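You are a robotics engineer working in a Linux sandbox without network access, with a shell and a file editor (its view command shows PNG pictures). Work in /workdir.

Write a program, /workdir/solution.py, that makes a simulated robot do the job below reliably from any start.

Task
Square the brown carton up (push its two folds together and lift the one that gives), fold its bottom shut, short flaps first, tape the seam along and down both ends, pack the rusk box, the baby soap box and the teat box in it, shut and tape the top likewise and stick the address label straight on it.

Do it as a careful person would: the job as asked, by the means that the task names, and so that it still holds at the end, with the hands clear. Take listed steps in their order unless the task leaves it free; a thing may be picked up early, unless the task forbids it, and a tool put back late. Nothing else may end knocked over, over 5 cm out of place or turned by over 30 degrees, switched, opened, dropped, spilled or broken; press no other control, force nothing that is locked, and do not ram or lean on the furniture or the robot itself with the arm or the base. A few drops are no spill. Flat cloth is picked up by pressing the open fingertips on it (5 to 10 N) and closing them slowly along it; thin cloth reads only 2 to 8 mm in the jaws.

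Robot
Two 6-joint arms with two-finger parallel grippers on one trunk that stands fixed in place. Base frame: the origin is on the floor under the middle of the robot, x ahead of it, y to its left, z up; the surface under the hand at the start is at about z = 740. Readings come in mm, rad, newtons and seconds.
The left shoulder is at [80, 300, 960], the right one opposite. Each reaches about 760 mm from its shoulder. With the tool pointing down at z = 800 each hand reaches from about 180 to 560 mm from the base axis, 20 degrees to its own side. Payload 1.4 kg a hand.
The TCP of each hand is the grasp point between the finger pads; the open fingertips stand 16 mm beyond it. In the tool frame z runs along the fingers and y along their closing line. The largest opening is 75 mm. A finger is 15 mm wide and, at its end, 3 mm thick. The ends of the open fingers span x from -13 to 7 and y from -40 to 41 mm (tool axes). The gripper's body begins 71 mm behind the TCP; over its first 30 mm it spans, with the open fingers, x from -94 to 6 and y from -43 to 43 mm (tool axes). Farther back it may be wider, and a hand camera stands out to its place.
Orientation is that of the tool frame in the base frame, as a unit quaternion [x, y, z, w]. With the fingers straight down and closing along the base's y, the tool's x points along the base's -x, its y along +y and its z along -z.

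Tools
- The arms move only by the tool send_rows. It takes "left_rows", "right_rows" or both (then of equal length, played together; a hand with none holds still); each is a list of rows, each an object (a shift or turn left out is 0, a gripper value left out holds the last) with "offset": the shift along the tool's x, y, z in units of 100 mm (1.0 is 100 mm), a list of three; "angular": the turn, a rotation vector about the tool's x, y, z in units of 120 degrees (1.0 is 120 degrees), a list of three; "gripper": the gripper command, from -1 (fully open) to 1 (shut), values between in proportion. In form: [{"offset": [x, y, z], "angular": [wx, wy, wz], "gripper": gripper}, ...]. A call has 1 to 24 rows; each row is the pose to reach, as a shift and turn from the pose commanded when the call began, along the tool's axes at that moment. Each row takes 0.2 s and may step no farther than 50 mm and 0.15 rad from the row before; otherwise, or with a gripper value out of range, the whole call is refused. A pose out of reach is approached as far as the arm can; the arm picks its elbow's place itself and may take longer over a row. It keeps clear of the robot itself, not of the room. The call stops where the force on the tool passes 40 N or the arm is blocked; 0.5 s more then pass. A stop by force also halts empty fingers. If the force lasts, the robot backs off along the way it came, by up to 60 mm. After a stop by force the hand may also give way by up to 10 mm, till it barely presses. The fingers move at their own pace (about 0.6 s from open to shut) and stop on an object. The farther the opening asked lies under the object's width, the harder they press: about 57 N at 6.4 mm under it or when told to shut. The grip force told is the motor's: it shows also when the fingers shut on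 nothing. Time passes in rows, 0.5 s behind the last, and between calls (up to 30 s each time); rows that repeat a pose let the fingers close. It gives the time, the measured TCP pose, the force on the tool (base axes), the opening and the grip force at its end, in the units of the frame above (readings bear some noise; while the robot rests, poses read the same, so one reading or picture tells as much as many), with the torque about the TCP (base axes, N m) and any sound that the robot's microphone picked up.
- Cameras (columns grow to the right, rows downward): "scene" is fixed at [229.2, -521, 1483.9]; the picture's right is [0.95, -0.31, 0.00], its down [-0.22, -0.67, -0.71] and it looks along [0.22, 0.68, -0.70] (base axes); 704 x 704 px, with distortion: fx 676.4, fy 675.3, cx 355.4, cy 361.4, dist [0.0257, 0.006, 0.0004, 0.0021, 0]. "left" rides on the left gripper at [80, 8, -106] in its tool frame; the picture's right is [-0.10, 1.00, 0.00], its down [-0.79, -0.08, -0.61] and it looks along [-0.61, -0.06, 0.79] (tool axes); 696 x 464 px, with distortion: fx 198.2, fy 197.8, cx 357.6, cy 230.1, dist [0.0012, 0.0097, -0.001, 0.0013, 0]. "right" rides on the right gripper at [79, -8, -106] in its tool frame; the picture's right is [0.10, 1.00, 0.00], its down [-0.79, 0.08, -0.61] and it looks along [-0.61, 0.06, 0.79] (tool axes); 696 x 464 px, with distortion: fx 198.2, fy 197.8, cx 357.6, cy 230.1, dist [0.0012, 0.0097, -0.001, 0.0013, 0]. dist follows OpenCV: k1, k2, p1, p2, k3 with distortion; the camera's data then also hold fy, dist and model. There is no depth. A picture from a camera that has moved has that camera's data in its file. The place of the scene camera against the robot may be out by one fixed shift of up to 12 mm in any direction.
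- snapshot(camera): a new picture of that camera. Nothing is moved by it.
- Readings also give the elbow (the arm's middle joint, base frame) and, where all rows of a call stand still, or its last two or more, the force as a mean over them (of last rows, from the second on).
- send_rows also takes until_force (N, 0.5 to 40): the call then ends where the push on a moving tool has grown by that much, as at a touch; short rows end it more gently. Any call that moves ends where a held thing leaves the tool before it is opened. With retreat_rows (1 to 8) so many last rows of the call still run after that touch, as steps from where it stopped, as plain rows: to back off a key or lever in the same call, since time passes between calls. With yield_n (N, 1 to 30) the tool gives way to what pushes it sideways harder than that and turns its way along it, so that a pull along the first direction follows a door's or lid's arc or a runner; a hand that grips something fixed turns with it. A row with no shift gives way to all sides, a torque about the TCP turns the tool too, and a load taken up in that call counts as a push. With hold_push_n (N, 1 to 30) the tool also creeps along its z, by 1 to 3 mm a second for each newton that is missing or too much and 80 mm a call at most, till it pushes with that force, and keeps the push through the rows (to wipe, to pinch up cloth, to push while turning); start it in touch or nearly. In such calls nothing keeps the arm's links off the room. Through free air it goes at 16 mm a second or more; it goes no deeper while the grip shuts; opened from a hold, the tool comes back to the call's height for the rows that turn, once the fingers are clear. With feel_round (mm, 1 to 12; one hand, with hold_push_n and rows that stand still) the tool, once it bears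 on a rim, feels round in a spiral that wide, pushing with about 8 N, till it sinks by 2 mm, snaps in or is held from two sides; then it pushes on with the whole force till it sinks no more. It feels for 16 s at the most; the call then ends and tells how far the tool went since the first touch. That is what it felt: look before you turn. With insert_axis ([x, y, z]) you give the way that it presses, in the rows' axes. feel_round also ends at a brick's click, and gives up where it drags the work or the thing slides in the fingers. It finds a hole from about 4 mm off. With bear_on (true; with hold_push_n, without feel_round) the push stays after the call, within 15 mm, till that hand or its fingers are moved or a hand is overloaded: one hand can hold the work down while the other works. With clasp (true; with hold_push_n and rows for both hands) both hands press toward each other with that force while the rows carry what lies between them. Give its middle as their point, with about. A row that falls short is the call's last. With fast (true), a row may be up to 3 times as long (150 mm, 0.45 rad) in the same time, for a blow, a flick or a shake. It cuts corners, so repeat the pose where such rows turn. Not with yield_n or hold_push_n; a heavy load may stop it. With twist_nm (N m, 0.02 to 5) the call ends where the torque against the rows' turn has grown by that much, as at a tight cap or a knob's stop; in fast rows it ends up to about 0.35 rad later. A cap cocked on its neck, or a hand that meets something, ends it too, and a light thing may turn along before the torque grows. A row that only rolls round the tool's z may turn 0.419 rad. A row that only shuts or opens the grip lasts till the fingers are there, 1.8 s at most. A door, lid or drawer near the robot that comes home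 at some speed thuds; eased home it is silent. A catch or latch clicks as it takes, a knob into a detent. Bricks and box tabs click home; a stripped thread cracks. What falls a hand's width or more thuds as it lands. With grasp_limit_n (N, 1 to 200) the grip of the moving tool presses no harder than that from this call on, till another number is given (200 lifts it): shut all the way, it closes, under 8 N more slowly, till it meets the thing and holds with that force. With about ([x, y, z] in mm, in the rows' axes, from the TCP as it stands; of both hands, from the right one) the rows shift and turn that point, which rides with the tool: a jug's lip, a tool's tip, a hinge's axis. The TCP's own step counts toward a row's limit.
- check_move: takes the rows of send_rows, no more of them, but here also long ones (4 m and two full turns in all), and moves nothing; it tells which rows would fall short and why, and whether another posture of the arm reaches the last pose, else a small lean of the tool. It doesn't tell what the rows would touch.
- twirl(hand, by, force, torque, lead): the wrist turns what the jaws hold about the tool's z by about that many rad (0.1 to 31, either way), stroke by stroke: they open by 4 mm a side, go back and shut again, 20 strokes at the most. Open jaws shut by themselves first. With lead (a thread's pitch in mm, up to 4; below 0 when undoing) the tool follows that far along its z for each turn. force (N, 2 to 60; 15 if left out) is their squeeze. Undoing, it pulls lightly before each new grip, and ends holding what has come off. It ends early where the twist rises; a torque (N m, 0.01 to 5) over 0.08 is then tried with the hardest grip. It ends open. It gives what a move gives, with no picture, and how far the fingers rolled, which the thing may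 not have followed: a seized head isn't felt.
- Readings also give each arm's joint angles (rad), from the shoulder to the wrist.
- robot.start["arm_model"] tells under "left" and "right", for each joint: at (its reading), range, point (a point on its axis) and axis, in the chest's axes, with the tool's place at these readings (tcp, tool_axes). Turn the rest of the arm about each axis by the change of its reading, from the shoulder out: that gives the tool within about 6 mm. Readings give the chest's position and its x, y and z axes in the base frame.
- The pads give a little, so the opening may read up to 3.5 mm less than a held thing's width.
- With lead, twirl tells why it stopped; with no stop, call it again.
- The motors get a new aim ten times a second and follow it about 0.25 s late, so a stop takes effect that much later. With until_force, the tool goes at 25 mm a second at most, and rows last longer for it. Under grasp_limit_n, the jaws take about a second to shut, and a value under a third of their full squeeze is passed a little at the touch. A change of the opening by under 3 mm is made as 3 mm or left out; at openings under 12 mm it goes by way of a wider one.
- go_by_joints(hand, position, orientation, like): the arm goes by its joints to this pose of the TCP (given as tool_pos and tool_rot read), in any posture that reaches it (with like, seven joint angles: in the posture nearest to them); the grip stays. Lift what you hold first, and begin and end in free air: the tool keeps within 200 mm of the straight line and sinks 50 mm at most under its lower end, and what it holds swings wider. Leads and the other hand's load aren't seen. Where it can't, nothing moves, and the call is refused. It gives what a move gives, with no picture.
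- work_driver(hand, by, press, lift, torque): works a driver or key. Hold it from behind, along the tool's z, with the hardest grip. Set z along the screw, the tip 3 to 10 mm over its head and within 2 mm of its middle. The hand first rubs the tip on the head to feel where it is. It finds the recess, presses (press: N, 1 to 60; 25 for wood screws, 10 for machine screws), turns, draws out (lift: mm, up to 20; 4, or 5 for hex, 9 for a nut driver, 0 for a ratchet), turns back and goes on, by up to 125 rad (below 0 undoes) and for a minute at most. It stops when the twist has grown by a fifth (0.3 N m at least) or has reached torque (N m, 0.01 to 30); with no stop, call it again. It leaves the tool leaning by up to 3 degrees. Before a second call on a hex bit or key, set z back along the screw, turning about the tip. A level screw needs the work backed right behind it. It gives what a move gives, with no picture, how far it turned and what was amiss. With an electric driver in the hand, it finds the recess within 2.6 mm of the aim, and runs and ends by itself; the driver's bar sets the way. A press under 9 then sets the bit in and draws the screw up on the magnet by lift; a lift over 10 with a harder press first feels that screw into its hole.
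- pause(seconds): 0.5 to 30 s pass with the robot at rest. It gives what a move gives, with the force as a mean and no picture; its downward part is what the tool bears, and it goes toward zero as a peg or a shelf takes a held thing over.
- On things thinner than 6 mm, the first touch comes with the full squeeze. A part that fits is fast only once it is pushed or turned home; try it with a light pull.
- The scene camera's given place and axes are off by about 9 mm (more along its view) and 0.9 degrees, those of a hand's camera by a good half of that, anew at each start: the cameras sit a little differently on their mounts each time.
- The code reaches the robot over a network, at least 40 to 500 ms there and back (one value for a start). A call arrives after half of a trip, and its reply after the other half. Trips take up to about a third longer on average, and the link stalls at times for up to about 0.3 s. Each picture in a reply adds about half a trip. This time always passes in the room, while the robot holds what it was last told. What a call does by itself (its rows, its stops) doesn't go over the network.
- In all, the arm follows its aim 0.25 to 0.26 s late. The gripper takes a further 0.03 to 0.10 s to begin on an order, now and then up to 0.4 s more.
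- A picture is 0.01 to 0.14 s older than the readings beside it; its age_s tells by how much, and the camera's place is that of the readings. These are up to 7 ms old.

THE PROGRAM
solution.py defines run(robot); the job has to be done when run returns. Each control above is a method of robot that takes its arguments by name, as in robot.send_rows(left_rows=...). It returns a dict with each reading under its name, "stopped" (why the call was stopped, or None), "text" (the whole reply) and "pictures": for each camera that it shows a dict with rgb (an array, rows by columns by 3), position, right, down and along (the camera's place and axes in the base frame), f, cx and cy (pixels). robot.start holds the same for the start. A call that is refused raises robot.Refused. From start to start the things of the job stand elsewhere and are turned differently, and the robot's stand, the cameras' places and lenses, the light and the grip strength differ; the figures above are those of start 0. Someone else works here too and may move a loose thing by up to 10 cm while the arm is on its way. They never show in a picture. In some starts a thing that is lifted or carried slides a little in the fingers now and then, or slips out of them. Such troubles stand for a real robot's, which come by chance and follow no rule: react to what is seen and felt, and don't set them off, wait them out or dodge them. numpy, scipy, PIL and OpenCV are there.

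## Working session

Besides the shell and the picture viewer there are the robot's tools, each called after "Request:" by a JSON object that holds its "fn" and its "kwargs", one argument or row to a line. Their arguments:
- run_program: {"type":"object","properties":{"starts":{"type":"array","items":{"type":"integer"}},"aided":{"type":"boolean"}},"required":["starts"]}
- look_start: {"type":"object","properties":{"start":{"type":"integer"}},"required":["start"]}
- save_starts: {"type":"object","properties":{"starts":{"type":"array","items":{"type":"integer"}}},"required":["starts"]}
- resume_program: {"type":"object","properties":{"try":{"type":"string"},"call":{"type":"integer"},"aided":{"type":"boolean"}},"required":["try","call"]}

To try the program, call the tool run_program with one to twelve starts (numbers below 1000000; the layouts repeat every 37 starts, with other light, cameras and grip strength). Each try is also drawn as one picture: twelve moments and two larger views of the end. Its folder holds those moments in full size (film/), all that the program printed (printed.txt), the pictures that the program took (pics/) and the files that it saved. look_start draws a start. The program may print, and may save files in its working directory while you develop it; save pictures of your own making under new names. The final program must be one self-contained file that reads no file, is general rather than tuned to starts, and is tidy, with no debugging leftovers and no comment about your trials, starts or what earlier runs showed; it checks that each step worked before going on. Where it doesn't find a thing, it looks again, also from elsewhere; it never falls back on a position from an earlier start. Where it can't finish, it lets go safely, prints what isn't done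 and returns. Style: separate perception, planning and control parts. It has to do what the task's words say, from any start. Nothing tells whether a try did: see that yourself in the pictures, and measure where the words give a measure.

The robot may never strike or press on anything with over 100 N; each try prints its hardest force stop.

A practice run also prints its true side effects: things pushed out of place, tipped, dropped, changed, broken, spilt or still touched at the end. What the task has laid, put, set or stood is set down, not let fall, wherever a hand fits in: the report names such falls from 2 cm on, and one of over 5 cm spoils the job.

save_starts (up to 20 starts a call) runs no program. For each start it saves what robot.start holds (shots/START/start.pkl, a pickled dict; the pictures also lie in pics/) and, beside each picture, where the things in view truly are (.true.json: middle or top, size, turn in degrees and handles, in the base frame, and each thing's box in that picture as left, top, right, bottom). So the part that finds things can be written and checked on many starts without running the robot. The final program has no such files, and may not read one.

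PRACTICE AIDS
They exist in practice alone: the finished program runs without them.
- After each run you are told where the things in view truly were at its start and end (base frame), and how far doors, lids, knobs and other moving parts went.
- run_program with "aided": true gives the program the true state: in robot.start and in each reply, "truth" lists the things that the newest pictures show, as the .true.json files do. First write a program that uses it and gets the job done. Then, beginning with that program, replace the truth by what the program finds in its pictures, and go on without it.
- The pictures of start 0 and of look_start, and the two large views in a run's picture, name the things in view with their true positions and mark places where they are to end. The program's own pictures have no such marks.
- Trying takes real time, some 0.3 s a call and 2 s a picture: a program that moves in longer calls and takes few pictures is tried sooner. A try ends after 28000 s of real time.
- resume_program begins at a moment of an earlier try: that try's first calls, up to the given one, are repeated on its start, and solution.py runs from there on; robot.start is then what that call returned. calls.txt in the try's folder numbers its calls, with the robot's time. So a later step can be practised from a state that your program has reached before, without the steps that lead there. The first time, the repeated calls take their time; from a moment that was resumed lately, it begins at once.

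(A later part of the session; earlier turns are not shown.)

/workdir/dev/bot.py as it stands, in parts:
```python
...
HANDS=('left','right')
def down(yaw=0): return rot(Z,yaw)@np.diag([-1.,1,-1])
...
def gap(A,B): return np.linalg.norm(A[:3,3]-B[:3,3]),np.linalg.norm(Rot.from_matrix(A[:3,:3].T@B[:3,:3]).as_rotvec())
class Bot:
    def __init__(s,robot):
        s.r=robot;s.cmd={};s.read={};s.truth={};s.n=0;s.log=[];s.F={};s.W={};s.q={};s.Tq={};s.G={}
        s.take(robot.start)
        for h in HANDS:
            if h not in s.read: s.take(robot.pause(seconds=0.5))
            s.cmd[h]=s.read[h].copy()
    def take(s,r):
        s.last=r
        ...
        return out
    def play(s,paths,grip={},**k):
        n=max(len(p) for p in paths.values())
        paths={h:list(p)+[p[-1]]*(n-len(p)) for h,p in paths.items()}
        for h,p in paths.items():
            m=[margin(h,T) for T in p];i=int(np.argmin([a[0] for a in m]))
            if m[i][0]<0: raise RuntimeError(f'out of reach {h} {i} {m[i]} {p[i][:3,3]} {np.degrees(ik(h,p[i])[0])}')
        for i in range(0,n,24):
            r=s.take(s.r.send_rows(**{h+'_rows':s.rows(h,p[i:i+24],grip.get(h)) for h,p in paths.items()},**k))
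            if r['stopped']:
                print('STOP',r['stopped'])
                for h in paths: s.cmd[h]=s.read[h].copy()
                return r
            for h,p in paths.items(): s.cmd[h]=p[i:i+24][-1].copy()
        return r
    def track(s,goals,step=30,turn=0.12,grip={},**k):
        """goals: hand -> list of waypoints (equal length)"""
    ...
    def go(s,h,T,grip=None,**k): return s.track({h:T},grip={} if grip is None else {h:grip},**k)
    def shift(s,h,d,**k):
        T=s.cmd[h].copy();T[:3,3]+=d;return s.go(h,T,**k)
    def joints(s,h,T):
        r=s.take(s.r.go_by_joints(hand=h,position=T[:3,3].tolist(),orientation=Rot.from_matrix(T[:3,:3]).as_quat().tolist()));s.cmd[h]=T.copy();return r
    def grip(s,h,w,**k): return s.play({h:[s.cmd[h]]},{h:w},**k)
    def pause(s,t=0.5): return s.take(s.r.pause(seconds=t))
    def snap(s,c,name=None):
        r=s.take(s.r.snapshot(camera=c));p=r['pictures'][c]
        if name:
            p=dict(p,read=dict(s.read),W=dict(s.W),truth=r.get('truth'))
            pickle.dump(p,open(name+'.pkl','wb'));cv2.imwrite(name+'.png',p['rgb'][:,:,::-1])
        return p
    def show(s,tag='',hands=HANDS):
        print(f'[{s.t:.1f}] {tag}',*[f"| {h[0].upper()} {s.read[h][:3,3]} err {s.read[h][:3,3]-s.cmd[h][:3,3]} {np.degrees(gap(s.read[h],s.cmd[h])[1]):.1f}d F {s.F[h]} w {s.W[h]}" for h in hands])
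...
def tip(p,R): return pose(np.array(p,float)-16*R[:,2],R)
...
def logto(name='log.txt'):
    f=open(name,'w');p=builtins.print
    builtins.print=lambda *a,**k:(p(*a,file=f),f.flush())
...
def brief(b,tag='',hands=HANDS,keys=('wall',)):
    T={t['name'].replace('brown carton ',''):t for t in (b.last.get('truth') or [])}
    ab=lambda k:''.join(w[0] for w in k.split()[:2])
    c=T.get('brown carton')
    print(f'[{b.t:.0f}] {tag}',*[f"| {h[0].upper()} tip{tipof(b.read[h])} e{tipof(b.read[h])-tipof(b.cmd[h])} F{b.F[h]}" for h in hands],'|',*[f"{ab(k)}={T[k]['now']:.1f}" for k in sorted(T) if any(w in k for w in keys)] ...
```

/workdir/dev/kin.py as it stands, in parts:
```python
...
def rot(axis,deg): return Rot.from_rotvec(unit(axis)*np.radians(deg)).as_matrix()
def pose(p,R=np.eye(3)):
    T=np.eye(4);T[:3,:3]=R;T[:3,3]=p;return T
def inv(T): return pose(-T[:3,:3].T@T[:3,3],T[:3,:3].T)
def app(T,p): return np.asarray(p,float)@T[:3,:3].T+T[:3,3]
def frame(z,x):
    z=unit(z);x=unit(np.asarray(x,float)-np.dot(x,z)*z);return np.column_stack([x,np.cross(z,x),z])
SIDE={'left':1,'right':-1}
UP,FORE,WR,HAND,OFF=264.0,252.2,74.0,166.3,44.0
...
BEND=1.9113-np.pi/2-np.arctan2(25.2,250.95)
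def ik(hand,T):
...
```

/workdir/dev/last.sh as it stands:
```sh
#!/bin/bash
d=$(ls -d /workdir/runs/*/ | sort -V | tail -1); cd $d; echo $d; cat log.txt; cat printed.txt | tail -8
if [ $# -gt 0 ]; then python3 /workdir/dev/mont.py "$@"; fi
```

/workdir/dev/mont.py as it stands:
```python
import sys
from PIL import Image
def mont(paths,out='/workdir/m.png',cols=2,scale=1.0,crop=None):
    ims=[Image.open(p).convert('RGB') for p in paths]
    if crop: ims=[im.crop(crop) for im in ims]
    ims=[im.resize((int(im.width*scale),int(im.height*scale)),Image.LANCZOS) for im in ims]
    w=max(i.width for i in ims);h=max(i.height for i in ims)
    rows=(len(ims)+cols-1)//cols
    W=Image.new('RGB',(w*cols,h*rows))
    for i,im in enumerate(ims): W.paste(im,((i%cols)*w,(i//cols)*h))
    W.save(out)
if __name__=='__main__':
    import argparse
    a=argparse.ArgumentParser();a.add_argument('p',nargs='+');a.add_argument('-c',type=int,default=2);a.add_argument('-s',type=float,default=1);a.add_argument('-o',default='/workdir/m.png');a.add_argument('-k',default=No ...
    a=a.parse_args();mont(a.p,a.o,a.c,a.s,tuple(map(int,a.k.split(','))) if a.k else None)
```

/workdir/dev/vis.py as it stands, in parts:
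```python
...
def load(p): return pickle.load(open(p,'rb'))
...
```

```bash
cd /workdir; cat >> dev/kin.py <<'E'
def fk(hand,q):
    s=SIDE[hand];az=-s*q[0];r=np.array([np.cos(az),np.sin(az),0]);n=np.cross(Z,r)
    base=np.array([60,300*s,960.]);sh=base+20*r
    f=lambda a:np.sin(a)*r+np.cos(a)*Z
    el=sh+UP*f(q[1]);w4=el+FORE*f(q[1]+q[2]-BEND);d=f(q[1]+q[2]+q[3]);w5=w4+WR*d
    yaw=s*(q[4]-np.pi/2);z=np.cos(yaw)*d+np.sin(yaw)*n
    x0=np.cross(n,d);y0=np.cross(z,x0);roll=-s*q[5];x=np.cos(roll)*x0+np.sin(roll)*y0
    T=pose(w5+HAND*z+OFF*x,np.column_stack([x,np.cross(z,x),z]))
    axes=np.array([-s*Z,n,n,n,s*np.cross(d,n),-s*z]);pts=np.array([base,sh,el,w4,w5,w5])
    return T,axes,pts
def jac(hand,q,p=None):
    T,axes,pts=fk(hand,q);p=T[:3,3] if p is None else p
    return np.vstack([np.cross(axes,p-pts).T,axes.T])
def hand_points(w=0.0):
    P=[]
    for z,hy,x0 in ((16,1.5,-8),(5,3.5,-13),(-10,6.5,-20),(-25,12,-33),(-40,18,-52),(-55,24,-78),(-70,24,-94)):
        for sy in (-1,1):
            for x in np.linspace(x0,7,4): P+=[(x,sy*(w/2+hy),z),(x,sy*w/2,z)]
    for z in (-71,-86,-101):
        for x in np.linspace(-94,6,6):
            for y in np.linspace(-50,50,5): P.append((x,y,z))
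    for z in (-120,-145,-170,-195):
        for a in np.arange(8)*np.pi/4: P.append((-44+33*np.cos(a),33*np.sin(a),z))
    for x in (10,35,60): P.append((x,0,-125+x/6))
    for dx in (-14,14):
        for dy in (-20,20):
            for dz in (-14,14): P.append((86+dx,dy,-114+dz))
    return np.array(P,float)
def box_dist(P,T,half):
    d=np.abs(app(inv(T),P))-half
    return np.linalg.norm(np.maximum(d,0),axis=-1)+np.minimum(d.max(-1),0)
E
python3 - <<'E'
s=open('/workdir/dev/bot.py').read()
s=s.replace("            for h,p in paths.items(): s.cmd[h]=p[i:i+24][-1].copy()\n","            for h,p in paths.items(): s.cmd[h]=p[i:i+24][-1].copy()\n            s.log.append({h:(s.cmd[h].copy(),s.read[h].copy(),s.q[h],s.F[h],s.Tq[h]) for h in paths});pickle.dump(s.log,open('data.pkl','wb'))\n")
open('/workdir/dev/bot.py','w').write(s)
E
python3 - <<'E'
import sys;sys.path.insert(0,'/workdir/dev')
from bot import *
np.set_printoptions(precision=3)
for h in HANDS:
    T=pose([400,50,800],rot([1,2,3],25)@down(20));q=ik(h,T)[0];print(gap(fk(h,q)[0],T))
    J=jac(h,q);print(max(np.abs((fk(h,q+1e-6*np.eye(6)[i])[0][:3,3]-T[:3,3])/1e-6-J[:3,i]).max() for i in range(6)))
np.set_printoptions(precision=1)
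# stiffness from logged numbers of run 008
for tipc,err,ang,F in [((386,-305+150-140*np.cos(np.radians(75)),740+140*np.sin(np.radians(75))),(-2,-63.9,-12.2),18.4,(-0.5,-25.5,6.1))]:
    T=tip(tipc,rot(X,25)@down(0));q=ik('right',T)[0];print(jac('right',q).T[:,:3]@np.array(F)/1000)
E
cat > solution.py <<'E'
import sys; sys.path.insert(0,'/workdir/dev')
from bot import *
def run(robot):
    logto();b=Bot(robot)
    RL=rot(X,-20)@down(0)
    x=365;yl=65;yr=-305
    b.track({'left':tip((x,yl+10,830),RL),'right':tip((x,yr-15,830),down(0))},grip={'left':0,'right':0})
    b.go('left',tip((x,yl+8,760),RL));b.go('left',tip((x,yl+8,741),RL),step=5);b.go('left',tip((x,yl+1,741),RL),step=5)
    for tilt,z,k in ((30,749,.35),(30,751,.35),(30,747,.35),(0,745,0.05),(-12,745,-0.1)):
        RR=rot(X,tilt)@down(0)
        dy=b.truth['brown carton']['centre'][1]+45
        b.go('right',tip((x,yr+dy-15,775),RR));b.go('right',tip((x,yr+dy-12,z-1),RR),step=8);b.snap('right')
        brief(b,f'--- {tilt} {z}')
        for d in (0,12,24,40):
            b.track({'right':tip((x,yr+dy+d,z+k*d),RR),'left':tip((x,yl+1-d/3,741+d/20),RL)},step=4);brief(b,d)
            if d==12:b.snap('right',f'c{tilt}_{z}')
        b.go('right',tip((x,yr+dy+40,z+k*d+12),RR),step=4);brief(b,'lift')
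        if b.truth['right wall']['now']>3: break
        b.go('right',tip((x,yr+dy+40,z+k*d),RR),step=4)
        b.track({'right':tip((x,yr+dy-12,z),RR),'left':tip((x,yl+1,741),RL)},step=8)
    b.snap('left','l')
E
```

```text
(np.float64(6.703246762680666e-14), np.float64(2.448674385196415e-16))
0.0001735393192348056
(np.float64(31.053558452966158), np.float64(3.216178120543641e-16))
23066389.430314068
[-8.3 -1.7 -0.4  0.8  3.3 -0.9]
```

Request:
{"fn": "run_program", "kwargs": {
  "starts": [6],
  "aided": true
}}

```text
start 6: the program ran to its end; ended at 38 s after 25 calls; force stops 0; side effects: carton is still touched; carton back is still touched; carton left is still touched; picture: runs/011_start6/film.png
truly, at the start (base frame, mm): brown carton middle [386.0, -45.0, 742.0], turned -90.0 degrees; rusk box middle [286.0, 178.0, 760.0], turned -86.0 degrees; brown carton inside top [341.0, -45.0, 818.0], turned -90.0 degrees; baby soap box middle [391.0, 177.0, 756.0], turned -88.0 degrees; teat box middle [388.0, 361.0, 760.0], turned -171.0 degrees; address label middle [520.0, 190.0, 815.0], turned -90.0 degrees; brown carton left bottom flap middle [301.0, -10.0, 748.0], turned to 0.0 degrees (shut 90.0, open 0.0); brown carton front bottom flap middle [297.0, -45.0, 742.0], turned to 0.0 degrees (shut 90.0, open 0.0); brown carton left wall middle [386.0, -10.0, 748.0], turned to 2.0 degrees (shut 90.0, open 0.0); brown carton back bottom flap middle [297.0, -195.0, 751.0], turned to 0.0 degrees (shut 90.0, open 0.0); brown carton back wall middle [386.0, -195.0, 751.0], turned to 178.0 degrees (shut 90.0, open 0.0); brown carton left top flap middle [471.0, -10.0, 748.0], turned to 0.0 degrees (shut 90.0, open 0.0); brown carton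 right bottom flap middle [301.0, -230.0, 744.0], turned to -0.0 degrees (shut 90.0, open 0.0); brown carton front top flap middle [475.0, -45.0, 742.0], turned to 0.0 degrees (shut 90.0, open 0.0); brown carton right wall middle [386.0, -230.0, 744.0], turned to 2.0 degrees (shut 90.0, open 0.0); label feeder middle [546.0, 190.0, 777.0], turned -90.0 degrees
truly, at the end (base frame, mm): brown carton middle [390.0, -35.0, 742.0], turned -90.0 degrees; rusk box middle [286.0, 178.0, 760.0], turned -86.0 degrees; brown carton inside top [345.0, -35.0, 818.0], turned -90.0 degrees; baby soap box middle [391.0, 177.0, 756.0], turned -88.0 degrees; teat box middle [388.0, 361.0, 760.0], turned -171.0 degrees; address label middle [520.0, 190.0, 815.0], turned -90.0 degrees; brown carton left wall middle [389.0, 1.0, 754.0], turned to 6.3 degrees (shut 90.0, open 0.0); brown carton right wall middle [390.0, -219.0, 750.0], turned to 6.3 degrees (shut 90.0, open 0.0); brown carton left bottom flap middle [305.0, 1.0, 754.0], turned to 0.0 degrees (shut 90.0, open 0.0); brown carton right bottom flap middle [305.0, -220.0, 750.0], turned to -0.0 degrees (shut 90.0, open 0.0); brown carton back wall middle [390.0, -184.0, 762.0], turned to 173.7 degrees (shut 90.0, open 0.0); brown carton left top flap middle [474.0, 1.0, 754.0], turned to 0.0 degrees (shut 90.0, open 0.0); brown carton front bottom flap middle [301.0, -35.0, 742.0], turned to 0.0 degrees (shut 90.0, open 0.0); brown carton back bottom flap middle [301.0, -184.0, 762.0], turned to 0.0 degrees (shut 90.0, open 0.0); brown carton back top flap middle [479.0, -183.0, 762.0], turned to 0.0 degrees (shut 90.0, open 0.0); brown carton front top flap middle [478.0, -34.0, 742.0], turned to 0.0 degrees (shut 90.0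, open 0.0)
truly, parts that move: brown carton left bottom flap turns from 90 (shut) to 0 (open) degrees: 0 at the start, 0 to 0 on the way, 0 at the end; brown carton front bottom flap turns from 90 (shut) to 0 (open) degrees: 0 at the start, 0 to 0 on the way, 0 at the end; brown carton left wall turns from 90 (shut) to 0 (open) degrees: 2 at the start, 2 to 6.3 on the way, 6.3 at the end; brown carton back bottom flap turns from 90 (shut) to 0 (open) degrees: 0 at the start, 0 to 0 on the way, 0 at the end; brown carton back wall turns from 90 (shut) to 0 (open) degrees: 178 at the start, 173.7 to 178 on the way, 173.7 at the end; brown carton left top flap turns from 90 (shut) to 0 (open) degrees: 0 at the start, 0 to 0 on the way, 0 at the end; brown carton right bottom flap turns from 90 (shut) to 0 (open) degrees: -0 at the start, -0 to -0 on the way, -0 at the end; brown carton front top flap turns from 90 (shut) to 0 (open) degrees: 0 at the start, 0 to 0 on the way, 0 at the end
```

```bash
/workdir/dev/last.sh
```

```text
/workdir/runs/011_start6/
[11] --- 30 749 | L tip[364.7  73.  742.4] e[-0.3  7.   1.4] F[-1.3  8.3 10.9] | R tip[ 364.3 -319.5  750.1] e[-0.7 -2.5  2.1] F[-1.6 -0.9  2.9] | bw=178.0 lw=2.0 rw=2.0 [386.0, -45.0, 742.0] y-90.0 t0
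[14] 0 | L tip[364.7  73.  742.4] e[-0.3  7.   1.4] F[-0.9  8.4 12.8] | R tip[ 363.6 -306.9  748.8] e[-1.4 -1.9 -0.2] F[ 0.1 -1.5 -0.4] | bw=178.0 lw=2.0 rw=2.0 [386.0, -44.0, 742.0] y-90.0 t0
[15] 12 | L tip[364.9  72.7 742.7] e[-0.1 10.7  1.1] F[-2.1  8.2  8.9] | R tip[ 364.8 -295.8  752.2] e[-0.2 -2.8 -1. ] F[ 5.3 -3.3 -3.6] | bw=178.0 lw=2.0 rw=2.0 [388.0, -34.0, 742.0] y-91.0 t0
[18] 24 | L tip[364.5  71.9 742. ] e[-0.5 13.9 -0.2] F[-0.2  9.8 11.7] | R tip[ 363.9 -282.4  757. ] e[-1.1 -1.4 -0.4] F[ 4.2 -2.6 -3.6] | bw=178.0 lw=2.0 rw=2.0 [388.0, -34.0, 742.0] y-91.0 t0
[20] 40 | L tip[364.3  70.6 742.5] e[-0.7 17.9 -0.5] F[-1.4 10.4 10.9] | R tip[ 363.7 -267.1  762. ] e[-1.3 -2.1 -1. ] F[ 3.7 -1.8 -3.5] | bw=178.0 lw=2.0 rw=2.0 [388.0, -35.0, 742.0] y-91.0 t0
[21] lift | L tip[364.3  70.5 742.4] e[-0.7 17.8 -0.6] F[-1.6 10.8 12.3] | R tip[ 364.9 -266.3  773.5] e[-0.1 -1.3 -1.5] F[ 1.5 -0.9 -2.6] | bw=178.0 lw=2.0 rw=2.0 [388.0, -35.0, 742.0] y-91.0 t0
[28] --- 30 751 | L tip[364.8  71.9 742.3] e[-0.2  5.9  1.3] F[ 4.   3.4 10.8] | R tip[ 364.1 -307.3  752.1] e[-0.9 -0.3  2.1] F[-0.3 -1.   2.1] | bw=178.0 lw=2.0 rw=2.0 [388.0, -35.0, 742.0] y-91.0 t0
[30] 0 | L tip[364.8  71.9 742.3] e[-0.2  5.9  1.3] F[ 4.1  2.7 10.5] | R tip[ 364.6 -297.2  750.7] e[-0.4 -2.2 -0.3] F[ 2.6 -3.4 -2.4] | bw=178.0 lw=2.0 rw=2.0 [388.0, -35.0, 742.0] y-91.0 t0
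[32] 12 | L tip[364.7  71.6 742.6] e[-0.3  9.6  1. ] F[-2.   8.1  8.2] | R tip[ 366.2 -295.3  750. ] e[  1.2 -12.3  -5.2] F[ 2.6 -8.5 -2. ] | bw=178.0 lw=2.0 rw=2.0 [388.0, -35.0, 742.0] y-90.0 t0
[34] 24 | L tip[364.6  71.3 742.6] e[-0.4 13.3  0.4] F[-2.2  9.5  8.4] | R tip[ 366.6 -293.8  750.5] e[  1.6 -22.8  -8.9] F[  4.4 -13.7  -0.2] | bw=178.0 lw=2.0 rw=2.0 [388.0, -35.0, 742.0] y-90.0 t0
[36] 40 | L tip[364.5  70.5 742.3] e[-0.5 17.8 -0.7] F[-1.3 12.4 12. ] | R tip[ 369.  -291.9  750.9] e[  4.  -36.9 -14.1] F[  4.2 -16.5  -1.9] | bw=178.0 lw=2.0 rw=2.0 [389.0, -35.0, 742.0] y-90.0 t0
[37] lift | L tip[364.5  70.5 742.3] e[-0.5 17.8 -0.7] F[-2.2 10.9 11.3] | R tip[ 370.9 -291.2  761.8] e[  5.9 -36.2 -15.2] F[  3.9 -15.3  -3.7] | bw=173.7 lw=6.3 rw=6.3 [390.0, -35.0, 742.0] y-90.0 t0
```

```bash
cd /workdir; tail -2 runs/011_start6/calls.txt; python3 - <<'E'
import sys;sys.path.insert(0,'/workdir/dev')
from bot import *
np.set_printoptions(precision=2)
L=pickle.load(open('runs/011_start6/data.pkl','rb'))
for h in HANDS:
    D=[];Tau=[]
    for e in L:
        if h not in e: continue
        c,r,q,F,M=e[h];J=jac(h,q);J[:3]/=1000
        D.append(q-ik(h,c)[0]);Tau.append(J.T@np.r_[F,M])
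    D=np.array(D);Tau=np.array(Tau)
    print(h,[(round((D[:,i]@Tau[:,i])/(D[:,i]@D[:,i]),1),round(np.corrcoef(D[:,i],Tau[:,i])[0,1],2),round(np.abs(Tau[:,i]).max(),1)) for i in range(6)])
E
```

```text
24 37.3 s send_rows
25 37.7 s snapshot
left [(np.float64(246.5), np.float64(0.86), np.float64(3.5)), (np.float64(391.4), np.float64(0.42), np.float64(4.0)), (np.float64(74.3), np.float64(0.73), np.float64(2.7)), (np.float64(29.3), np.float64(0.2), np.float64(1.7)), (np.float64(13.8), np.float64(0.95), np.float64(0.9)), (np.float64(11.6), np.float64(0.9), np.float64(0.4))]
right [(np.float64(315.7), np.float64(0.93), np.float64(5.2)), (np.float64(-1.2), np.float64(-0.19), np.float64(1.3)), (np.float64(-55.6), np.float64(0.08), np.float64(2.8)), (np.float64(46.9), np.float64(0.57), np.float64(1.7)), (np.float64(16.2), np.float64(0.96), np.float64(2.6)), (np.float64(13.0), np.float64(0.92), np.float64(0.7))]
```

```bash
cd /workdir; cat > solution.py <<'E'
import sys; sys.path.insert(0,'/workdir/dev')
from bot import *
def run(robot):
    logto();b=Bot(robot)
    L=pickle.load(open('/workdir/runs/011_start6/data.pkl','rb'))
    for e in L:
        for h in e: b.cmd[h]=e[h][0]
    RR=rot(X,30)@down(0);x=368;yh=-145
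    b.snap('left')
    for a,r in ((16,115),(22,125),(30,132),(40,135),(50,135),(60,135),(70,135),(80,135),(90,135)):
        A=np.radians(a)
        b.go('right',tip((x,yh-r*np.cos(A),743+r*np.sin(A)),RR),step=4);brief(b,a)
        if a in (30,60,90): b.snap('right',f'r{a}');b.snap('left',f'l{a}')
    b.go('right',tip((x,yh-30,743+135),RR),step=4);brief(b,'back')
    b.go('right',tip((x,yh-60,743+125),RR),step=4);brief(b,'back')
    b.go('right',tip((x,yh-100,743+125),RR),step=4);brief(b,'back')
    b.pause(5);brief(b,'wait');b.snap('scene','s')
E
```

```text
(no output)
```

Request:
{"fn": "resume_program", "kwargs": {
  "try": "runs/011_start6",
  "call": 24,
  "aided": true
}}

```text
start 6: the program ran to its end; ended at 73 s after 21 calls; force stops 1, the hardest at 44 N; side effects: carton back is still touched; picture: runs/012_start6/film.png
truly, at the start (base frame, mm): brown carton middle [386.0, -45.0, 742.0], turned -90.0 degrees; rusk box middle [286.0, 178.0, 760.0], turned -86.0 degrees; brown carton inside top [341.0, -45.0, 818.0], turned -90.0 degrees; baby soap box middle [391.0, 177.0, 756.0], turned -88.0 degrees; teat box middle [388.0, 361.0, 760.0], turned -171.0 degrees; address label middle [520.0, 190.0, 815.0], turned -90.0 degrees; brown carton left bottom flap middle [301.0, -10.0, 748.0], turned to 0.0 degrees (shut 90.0, open 0.0); brown carton front bottom flap middle [297.0, -45.0, 742.0], turned to 0.0 degrees (shut 90.0, open 0.0); brown carton left wall middle [386.0, -10.0, 748.0], turned to 2.0 degrees (shut 90.0, open 0.0); brown carton back bottom flap middle [297.0, -195.0, 751.0], turned to 0.0 degrees (shut 90.0, open 0.0); brown carton back wall middle [386.0, -195.0, 751.0], turned to 178.0 degrees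 (shut 90.0, open 0.0); brown carton left top flap middle [471.0, -10.0, 748.0], turned to 0.0 degrees (shut 90.0, open 0.0); brown carton right bottom flap middle [301.0, -230.0, 744.0], turned to -0.0 degrees (shut 90.0, open 0.0); brown carton front top flap middle [475.0, -45.0, 742.0], turned to 0.0 degrees (shut 90.0, open 0.0); brown carton right wall middle [386.0, -230.0, 744.0], turned to 2.0 degrees (shut 90.0, open 0.0); label feeder middle [546.0, 190.0, 777.0], turned -90.0 degrees
truly, at the end (base frame, mm): rusk box middle [286.0, 178.0, 760.0], turned -86.0 degrees; baby soap box middle [391.0, 177.0, 756.0], turned -88.0 degrees; teat box middle [388.0, 361.0, 760.0], turned -171.0 degrees; address label middle [520.0, 190.0, 815.0], turned -90.0 degrees; brown carton left wall middle [392.0, 32.0, 802.0], turned to 47.2 degrees (shut 90.0, open 0.0); brown carton left bottom flap middle [307.0, 33.0, 802.0], turned to 0.0 degrees (shut 90.0, open 0.0); brown carton right wall middle [388.0, -191.0, 806.0], turned to 47.2 degrees (shut 90.0, open 0.0); brown carton right bottom flap middle [303.0, -189.0, 806.0], turned to -0.0 degrees (shut 90.0, open 0.0); brown carton back wall middle [389.0, -128.0, 862.0], turned to 132.8 degrees (shut 90.0, open 0.0); brown carton left top flap middle [477.0, 30.0, 801.0], turned to 1.5 degrees (shut 90.0, open 0.0); brown carton front bottom flap middle [302.0, -29.0, 745.0], turned to 0.1 degrees (shut 90.0, open 0.0); brown carton right top flap middle [473.0, -192.0, 806.0], turned to -0.0 degrees (shut 90.0, open 0.0); brown carton back bottom flap middle [300.0, -127.0, 862.0], turned to 0.0 degrees (shut 90.0, open 0.0); brown carton back top flap middle [478.0, -129.0, 862.0], turned to 0.0 degrees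 (shut 90.0, open 0.0); label feeder middle [546.0, 190.0, 777.0], turned -90.0 degrees; blue tape gun middle [414.0, -451.0, 769.0], turned -6.0 degrees
truly, parts that move: brown carton left bottom flap turns from 90 (shut) to 0 (open) degrees: 0 at the start, 0 to 0 on the way, 0 at the end; brown carton front bottom flap turns from 90 (shut) to 0 (open) degrees: 0 at the start, 0 to 0.1 on the way, 0.1 at the end; brown carton left wall turns from 90 (shut) to 0 (open) degrees: 2 at the start, 2 to 81.7 on the way, 47.2 at the end; brown carton back bottom flap turns from 90 (shut) to 0 (open) degrees: 0 at the start, 0 to 0 on the way, 0 at the end; brown carton back wall turns from 90 (shut) to 0 (open) degrees: 178 at the start, 98.3 to 178 on the way, 132.8 at the end; brown carton left top flap turns from 90 (shut) to 0 (open) degrees: 0 at the start, 0 to 7.4 on the way, 1.5 at the end; brown carton right bottom flap turns from 90 (shut) to 0 (open) degrees: -0 at the start, -0 to -0 on the way, -0 at the end; brown carton front top flap turns from 90 (shut) to 0 (open) degrees: 0 at the start, 0 to 0 on the way, 0 at the end
```

```bash
/workdir/dev/last.sh r30.png r60.png r90.png l60.png l90.png s.png -c 3 -s 0.7
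```

```text
/workdir/runs/012_start6/
[39] 16 | L tip[364.3  70.6 742.2] e[-0.7 17.9 -0.8] F[-1.7 12.5 10.6] | R tip[ 373.7 -291.5  761. ] e[  5.7 -36.  -13.7] F[ -1.  -12.2   2.4] | bw=173.7 lw=6.3 rw=6.3 [390.0, -34.0, 742.0] y-89.0 t0
[41] 22 | L tip[364.3  70.6 742.2] e[-0.7 17.9 -0.8] F[-2.2 11.9 10.8] | R tip[ 370.7 -291.6  775.5] e[  2.7 -30.7 -14.4] F[  0.6 -10.   -1.6] | bw=173.3 lw=6.7 rw=6.7 [390.0, -35.0, 746.0] y-90.0 t2
[43] 30 | L tip[364.3  70.6 742.2] e[-0.7 17.9 -0.8] F[-1.4 11.3 10.9] | R tip[ 369.8 -289.1  795.7] e[  1.8 -29.8 -13.3] F[  1.2 -10.6  -2.1] | bw=173.3 lw=6.7 rw=6.7 [389.0, -34.0, 752.0] y-90.0 t5
[46] 40 | L tip[364.3  70.6 742.2] e[-0.7 17.9 -0.8] F[-1.3 11.1 11.1] | R tip[ 370.  -274.6  818.7] e[  2.  -26.2 -11. ] F[  0.1 -11.3   0.5] | bw=150.6 lw=29.4 rw=29.4 [389.0, -36.0, 742.0] y-90.0 t0
[48] 50 | L tip[364.4  70.6 742.2] e[-0.6 18.  -0.8] F[-1.5 11.1 11.3] | R tip[ 370.  -259.2  837.7] e[  2.  -27.5  -8.7] F[  1.6 -15.7   6.3] | bw=140.7 lw=39.3 rw=39.3 [389.0, -36.0, 742.0] y-90.0 t0
[50] 60 | L tip[364.3  70.7 742.1] e[-0.7 18.  -0.9] F[-1.3 12.2 10.9] | R tip[ 370.5 -242.   853.9] e[  2.5 -29.5  -6. ] F[  1.9 -18.5  15. ] | bw=131.6 lw=48.5 rw=48.4 [389.0, -36.0, 742.0] y-90.0 t0
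[54] 70 | L tip[364.3  71.  742.1] e[-0.7 18.3 -0.9] F[-0.5 11.7 10.7] | R tip[ 368.3 -221.2  867.6] e[  0.3 -30.   -2.3] F[  2.  -18.9  23.8] | bw=121.8 lw=58.2 rw=58.2 [389.0, -36.0, 742.0] y-90.0 t0
[56] 80 | L tip[364.3  71.1 742.1] e[-0.7 18.5 -0.9] F[-0.3 13.6 10.7] | R tip[ 366.8 -174.3  886.5] e[-1.2 -5.8 10.5] F[  0.4 -16.4  26.5] | bw=101.2 lw=78.8 rw=78.8 [389.0, -37.0, 743.0] y-90.0 t0
STOP stopped in row 6 (right hand): the force on the tool passed its limit at 44 N (the readings are from after the stop); the commanded pose is now the measured one
[58] 90 | L tip[365.2  74.1 743. ] e[ 0.2 21.4 -0. ] F[2.  3.1 3.9] | R tip[ 366.3 -173.8  889.4] e[0. 0. 0.] F[ 0.4 -6.6 14.4] | bw=101.0 lw=79.0 rw=79.0 [388.0, -37.0, 742.0] y-91.0 t0
[61] back | L tip[364.3  78.7 742.5] e[-0.7 26.1 -0.5] F[2.9 9.3 4.9] | R tip[ 363.7 -167.2  888.8] e[-4.3  7.8 10.8] F[  3.2 -12.   26.2] | bw=98.3 lw=81.7 rw=81.7 [388.0, -36.0, 742.0] y-91.0 t0
[64] back | L tip[364.4  78.9 742.4] e[-0.6 26.2 -0.6] F[2.8 6.  6.8] | R tip[ 364.5 -184.2  885.7] e[-3.5 20.8 17.7] F[ 1.2 -6.  23.3] | bw=104.2 lw=75.8 rw=75.8 [388.0, -36.0, 742.0] y-91.0 t0
[67] back | L tip[364.3  79.1 742.5] e[-0.7 26.5 -0.5] F[2.1 4.9 5.7] | R tip[ 367.8 -241.4  863. ] e[-0.2  3.6 -5. ] F[-4.   1.3 -0.6] | bw=132.8 lw=47.2 rw=47.2 [391.0, -30.0, 745.0] y-91.0 t2
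[72] wait | L tip[364.3  79.1 742.5] e[-0.7 26.5 -0.5] F[2.4 5.  5.8] | R tip[ 367.8 -241.5  863. ] e[-0.2  3.5 -5. ] F[-4.1  1.6 -0.5] | bw=132.8 lw=47.2 rw=47.2 [391.0, -30.0, 745.0] y-91.0 t2
```

View /workdir/m.png

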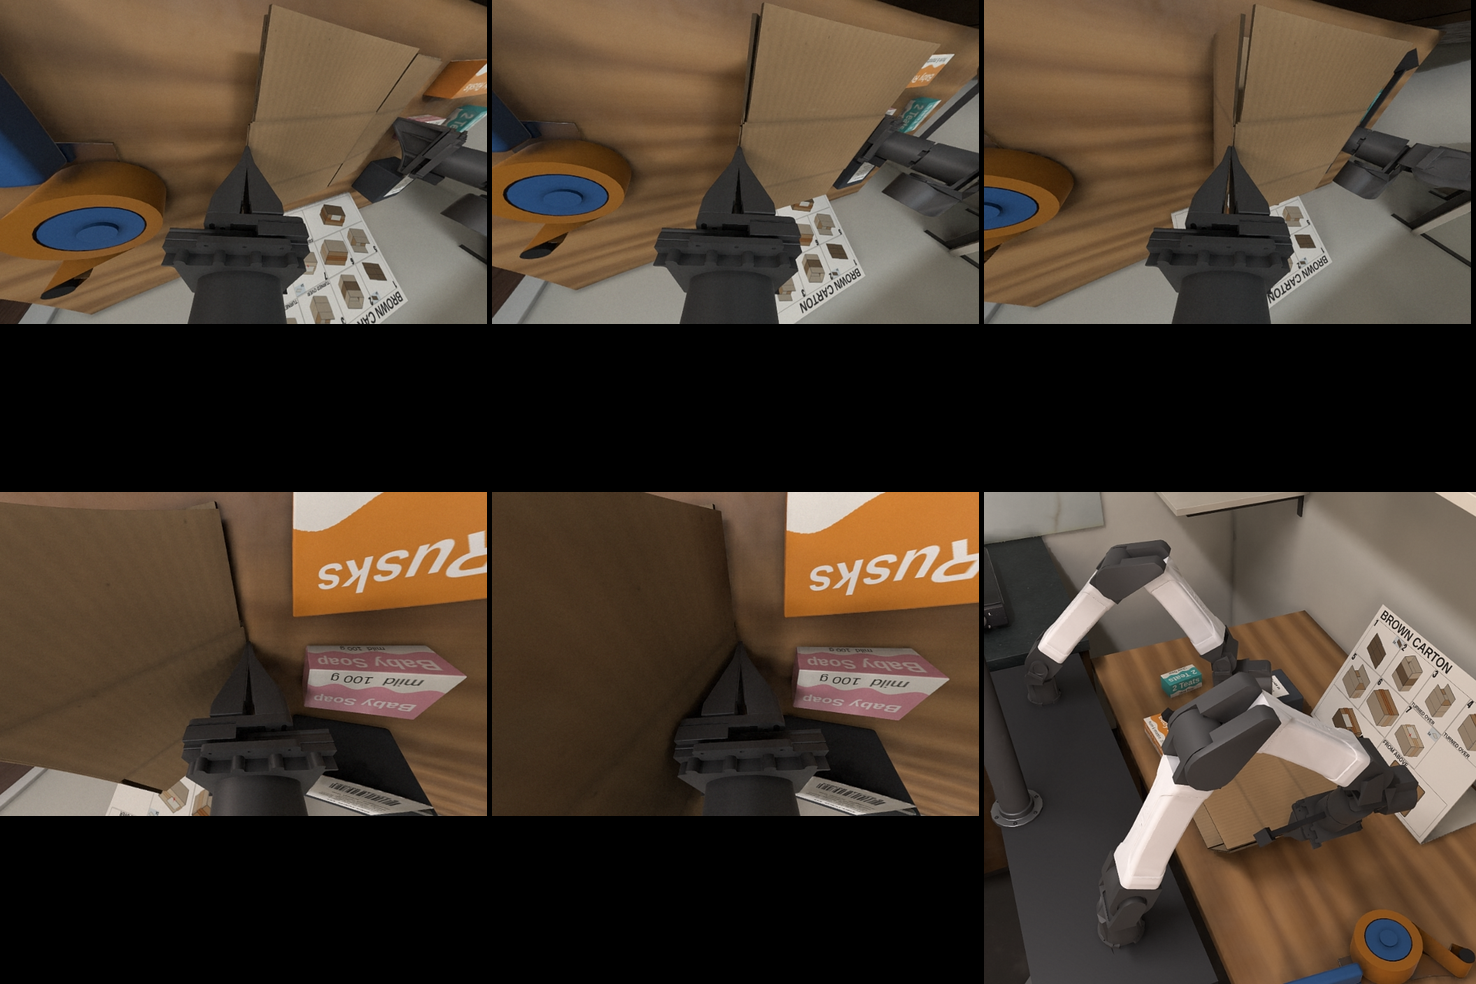

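```bash
cd /workdir; cat runs/012_start6/calls.txt | tail -22 | tr '\n' ';'; cat >> dev/bot.py <<'E'
def restore(b,run,call):
    for e in pickle.load(open(f'/workdir/runs/{run}/cmds.pkl','rb')):
        if e[0]<=b.t+0.05: b.cmd={h:T.copy() for h,T in e[1].items()}
E
python3 - <<'E'
s=open('/workdir/dev/bot.py').read()
s=s.replace("    def play(s,paths,grip={},**k):","    def note(s):\n        s.cmds.append((s.t,{h:T.copy() for h,T in s.cmd.items()}));pickle.dump(s.cmds,open('cmds.pkl','wb'))\n    def play(s,paths,grip={},**k):")
s=s.replace("s.cmd[h]=s.read[h].copy()\n                return r","s.cmd[h]=s.read[h].copy()\n                s.note();return r")
s=s.replace("pickle.dump(s.log,open('data.pkl','wb'))","pickle.dump(s.log,open('data.pkl','wb'));s.note()")
s=s.replace("s.cmd[h]=T.copy();return r","s.cmd[h]=T.copy();s.note();return r").replace("s.r=robot;","s.r=robot;s.cmds=[];")
s=s.replace("def restore(b,run,call):\n    for e in pickle.load(open(f'/workdir/runs/{run}/cmds.pkl','rb')):\n        if e[0]<=b.t+0.05: b.cmd={h:T.copy() for h,T in e[1].items()}","def restore(b,run):\n    for e in pickle.load(open(f'/workdir/runs/{run}/cmds.pkl','rb')):\n        if e[0]<=b.t+0.05: b.cmd={h:T.copy() for h,T in e[1].items()};b.cmds.append(e)")
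open('/workdir/dev/bot.py','w').write(s)
E
cat > solution.py <<'E'
import sys; sys.path.insert(0,'/workdir/dev')
from bot import *
def run(robot):
    logto();b=Bot(robot)
    RR=rot(X,30)@down(0);x=368;yh=-146
    b.cmd['right']=tip((x,yh-135*np.cos(np.radians(80)),743+135*np.sin(np.radians(80))),RR)
    b.cmd['left']=tip((365,66-40/3,743),rot(X,-20)@down(0))
    b.snap('left');b.snap('right')
    b.go('left',[tip((365,76,750),rot(X,-20)@down(0)),tip((365,90,800),rot(X,-20)@down(0)),tip((300,200,900),down(0))],step=10);brief(b,'left away')
    for a in (90,100,110,120,130):
        A=np.radians(a);r=141
        b.go('right',tip((x,yh+8-r*np.cos(A),743+r*np.sin(A)),RR),step=4);brief(b,a,['right'])
    b.snap('right','r0')
    for a,r in ((115,146),(100,150),(90,160),(80,180)):
        A=np.radians(a)
        b.go('right',tip((x,yh-r*np.cos(A),743+r*np.sin(A)),RR),step=4);brief(b,a,['right'])
    b.shift('right',[0,-40,30]);b.snap('right','r1')
    for i in range(3): b.pause(10);brief(b,'wait',['right'])
E
```

```text
24 37.3 s send_rows;25 37.7 s snapshot;26 39.0 s send_rows;27 40.9 s send_rows;28 42.8 s send_rows;29 43.2 s snapshot;30 43.8 s snapshot;31 46.1 s send_rows;32 48.2 s send_rows;33 50.3 s send_rows;34 50.7 s snapshot;35 51.3 s snapshot;36 53.6 s send_rows;37 55.7 s send_rows;38 57.8 s send_rows;39 58.1 s snapshot;40 58.7 s snapshot;41 61.2 s send_rows;42 63.7 s send_rows;43 66.6 s send_rows;44 72.5 s pause;45 72.9 s snapshot;
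```

Request:
{"fn": "resume_program", "kwargs": {
  "try": "runs/012_start6",
  "call": 37,
  "aided": true
}}

```text
start 6: the program ran to its end; ended at 122 s after 19 calls; force stops 0; side effects: none; picture: runs/013_start6/film.png
truly, at the start (base frame, mm): brown carton middle [386.0, -45.0, 742.0], turned -90.0 degrees; rusk box middle [286.0, 178.0, 760.0], turned -86.0 degrees; brown carton inside top [341.0, -45.0, 818.0], turned -90.0 degrees; baby soap box middle [391.0, 177.0, 756.0], turned -88.0 degrees; teat box middle [388.0, 361.0, 760.0], turned -171.0 degrees; address label middle [520.0, 190.0, 815.0], turned -90.0 degrees; brown carton left bottom flap middle [301.0, -10.0, 748.0], turned to 0.0 degrees (shut 90.0, open 0.0); brown carton front bottom flap middle [297.0, -45.0, 742.0], turned to 0.0 degrees (shut 90.0, open 0.0); brown carton left wall middle [386.0, -10.0, 748.0], turned to 2.0 degrees (shut 90.0, open 0.0); brown carton back bottom flap middle [297.0, -195.0, 751.0], turned to 0.0 degrees (shut 90.0, open 0.0); brown carton back wall middle [386.0, -195.0, 751.0], turned to 178.0 degrees (shut 90.0, open 0.0); brown carton left top flap middle [471.0, -10.0, 748.0], turned to 0.0 degrees (shut 90.0, open 0.0); brown carton right bottom flap middle [301.0, -230.0, 744.0], turned to -0.0 degrees (shut 90.0, open 0.0); brown carton front top flap middle [475.0, -45.0, 742.0], turned to 0.0 degrees (shut 90.0, open 0.0); brown carton right wall middle [386.0, -230.0, 744.0], turned to 2.0 degrees (shut 90.0, open 0.0); label feeder middle [546.0, 190.0, 777.0], turned -90.0 degrees
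truly, at the end (base frame, mm): brown carton middle [390.0, -45.0, 742.0], turned -92.0 degrees; rusk box middle [286.0, 178.0, 760.0], turned -86.0 degrees; baby soap box middle [391.0, 177.0, 756.0], turned -88.0 degrees; teat box middle [388.0, 361.0, 760.0], turned -171.0 degrees; address label middle [520.0, 190.0, 815.0], turned -90.0 degrees; brown carton right wall middle [386.0, -162.0, 818.0], turned to 85.7 degrees (shut 90.0, open 0.0); brown carton left bottom flap middle [308.0, 64.0, 819.0], turned to 0.0 degrees (shut 90.0, open 0.0); brown carton right bottom flap middle [301.0, -160.0, 818.0], turned to -0.0 degrees (shut 90.0, open 0.0); brown carton back wall middle [389.0, -56.0, 895.0], turned to 94.3 degrees (shut 90.0, open 0.0); brown carton right top flap middle [471.0, -165.0, 818.0], turned to -0.0 degrees (shut 90.0, open 0.0); brown carton left wall middle [393.0, 61.0, 819.0], turned to 85.7 degrees (shut 90.0, open 0.0); brown carton back bottom flap middle [300.0, -53.0, 895.0], turned to 0.0 degrees (shut 90.0, open 0.0); brown carton back top flap middle [478.0, -59.0, 895.0], turned to -0.5 degrees (shut 90.0, open 0.0); brown carton left top flap middle [478.0, 58.0, 819.0], turned to 1.3 degrees (shut 90.0, open 0.0); label feeder middle [546.0, 190.0, 777.0], turned -90.0 degrees; brown carton front bottom flap middle [301.0, -42.0, 743.0], turned to 1.3 degrees (shut 90.0, open 0.0)
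truly, parts that move: brown carton left bottom flap turns from 90 (shut) to 0 (open) degrees: 0 at the start, 0 to 0 on the way, 0 at the end; brown carton front bottom flap turns from 90 (shut) to 0 (open) degrees: 0 at the start, 0 to 1.3 on the way, 1.3 at the end; brown carton left wall turns from 90 (shut) to 0 (open) degrees: 2 at the start, 2 to 135 on the way, 85.7 at the end; brown carton back bottom flap turns from 90 (shut) to 0 (open) degrees: 0 at the start, 0 to 0 on the way, 0 at the end; brown carton back wall turns from 90 (shut) to 0 (open) degrees: 178 at the start, 45 to 178 on the way, 94.3 at the end; brown carton left top flap turns from 90 (shut) to 0 (open) degrees: 0 at the start, 0 to 7.4 on the way, 1.3 at the end; brown carton right bottom flap turns from 90 (shut) to 0 (open) degrees: -0 at the start, -0 to -0 on the way, -0 at the end; brown carton front top flap turns from 90 (shut) to 0 (open) degrees: 0 at the start, 0 to 0 on the way, 0 at the end
```

```bash
/workdir/dev/last.sh r0.png r1.png -c 2 -s 0.8
```

```text
/workdir/runs/013_start6/
[64] left away | L tip[299.9 198.5 899.7] e[-0.1 -1.5 -0.3] F[ 3.2 -2.1 -0.2] | R tip[ 368.6 -155.5  892.3] e[ 0.6 14.  16.4] F[ 0.3 -3.5 17.6] | bw=93.3 lw=86.7 rw=86.7 [389.0, -37.0, 742.0] y-90.0 t0
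[66] 90 | R tip[ 368.8 -127.6  893.6] e[ 0.8 10.4  9.6] F[-1.9 -1.5  7.2] | bw=83.0 lw=97.0 rw=97.0 [389.0, -37.0, 742.0] y-90.0 t0
[69] 100 | R tip[ 367.1 -106.   890.5] e[-0.9  7.5  8.7] F[-1.3 -1.5  5.7] | bw=75.0 lw=105.0 rw=105.0 [389.0, -37.0, 742.0] y-90.0 t0
[71] 110 | R tip[366.4 -83.3 883.4] e[-1.6  6.5  7.9] F[-4.2 -1.4  3.1] | bw=65.7 lw=114.3 rw=114.3 [389.0, -37.0, 742.0] y-90.0 t0
[73] 120 | R tip[365.8 -60.4 872.2] e[-2.2  7.1  7.1] F[-3.8 -0.7  4.1] | bw=56.0 lw=124.0 rw=124.0 [389.0, -37.0, 742.0] y-90.0 t0
[76] 130 | R tip[363.8 -44.  856.4] e[-4.2  3.4  5.4] F[-0.8 -1.   4.6] | bw=45.0 lw=135.0 rw=135.0 [389.0, -43.0, 744.0] y-91.0 t1
[80] 115 | R tip[368.6 -78.1 878.1] e[0.6 6.2 2.8] F[-0.3  1.8  0. ] | bw=59.7 lw=120.3 rw=120.3 [390.0, -45.0, 742.0] y-92.0 t0
[82] 100 | R tip[ 367.6 -115.9  892.4] e[-0.4  4.1  1.6] F[ 3.7  1.5 -1.1] | bw=75.2 lw=104.8 rw=104.8 [390.0, -45.0, 742.0] y-92.0 t0
[85] 90 | R tip[ 368.1 -143.8  903.4] e[0.1 2.2 0.4] F[ 2.7  1.3 -1.4] | bw=93.7 lw=86.3 rw=86.3 [390.0, -45.0, 742.0] y-92.0 t0
[88] 80 | R tip[ 368.  -174.7  918.8] e[ 0.   2.5 -1.4] F[ 4.3  0.7 -0.9] | bw=94.3 lw=85.7 rw=85.7 [390.0, -45.0, 742.0] y-92.0 t0
[100] wait | R tip[ 368.4 -216.6  949.8] e[ 0.4  0.6 -0.5] F[-0.2  0.2 -2.3] | bw=94.3 lw=85.7 rw=85.7 [390.0, -45.0, 742.0] y-92.0 t0
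[111] wait | R tip[ 368.4 -216.6  949.8] e[ 0.4  0.6 -0.5] F[-0.1  0.3 -2.2] | bw=94.3 lw=85.7 rw=85.7 [390.0, -45.0, 742.0] y-92.0 t0
[122] wait | R tip[ 368.4 -216.6  949.8] e[ 0.4  0.6 -0.5] F[-0.1  0.2 -2.2] | bw=94.3 lw=85.7 rw=85.7 [390.0, -45.0, 742.0] y-92.0 t0
```

View /workdir/m.png

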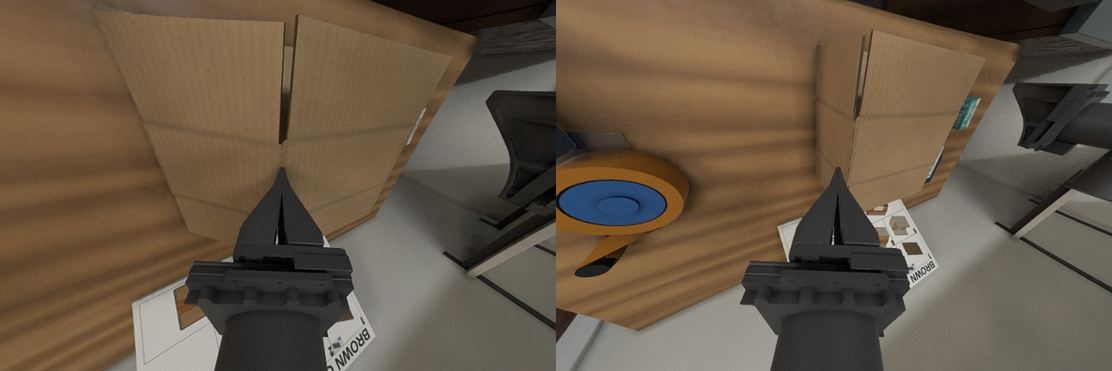

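```bash
cd /workdir
cat > solution.py <<'E'
import sys; sys.path.insert(0,'/workdir/dev')
from bot import *
def gunpose(b):
    t=b.truth['blue tape gun'];return pose(t['centre'],rot(Z,t['yaw']))
def gun(b,tag): 
    t=b.truth['blue tape gun'];print(tag,t['centre'],t['yaw'],t['tilt'],t['handles'],t['size'],t['foot_top_z'])
def up(T,d): return pose([0,0,d])@T
def run(robot):
    logto();b=Bot(robot)
    b.go('right',pose((380,-430,900),down(0)));b.snap('right','a0')
    G=gunpose(b);A=pose((-72,-17,-7),down(0))
    b.go('right',up(G@A,60),grip=50);b.go('right',G@A,step=10);b.snap('right','a1');b.grip('right',0);b.show('grip',['right']);gun(b,'')
    b.go('right',up(G@A,30),step=5);b.show('lift',['right']);gun(b,'');b.snap('right','a2')
    G2=pose((400,-430,769),rot(Z,-95))
    b.go('right',up(G2@A,30),step=15,turn=.08);gun(b,'');b.go('right',G2@A,step=4);b.show('down',['right']);gun(b,'')
    b.grip('right',50);b.shift('right',[0,0,90]);b.snap('right','a3');gun(b,'')
    G=gunpose(b);B=pose((-34,-17,-7),down(180))
    b.go('right',[pose(b.cmd['right'][:3,3],down(0)),up(G@B,90)]);b.snap('right','a4');b.go('right',G@B,step=10);b.grip('right',0);b.show('grip',['right']);gun(b,'');b.snap('right','a5')
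    b.go('right',up(G@B,60),step=6);b.show('lift',['right']);gun(b,'');print(b.Tq['right'])
    b.go('right',up(G@B,150));
    T=pose((420,-330,1000),frame([1,0.2,0],[0,0,-1]))
    b.go('right',[pose((400,-330,950),rot(Y,-45)@down(60)),T],turn=.1);b.show('upright',['right']);b.snap('scene','s');gun(b,'');b.snap('right','a6')
E
```

```text
(no output)
```

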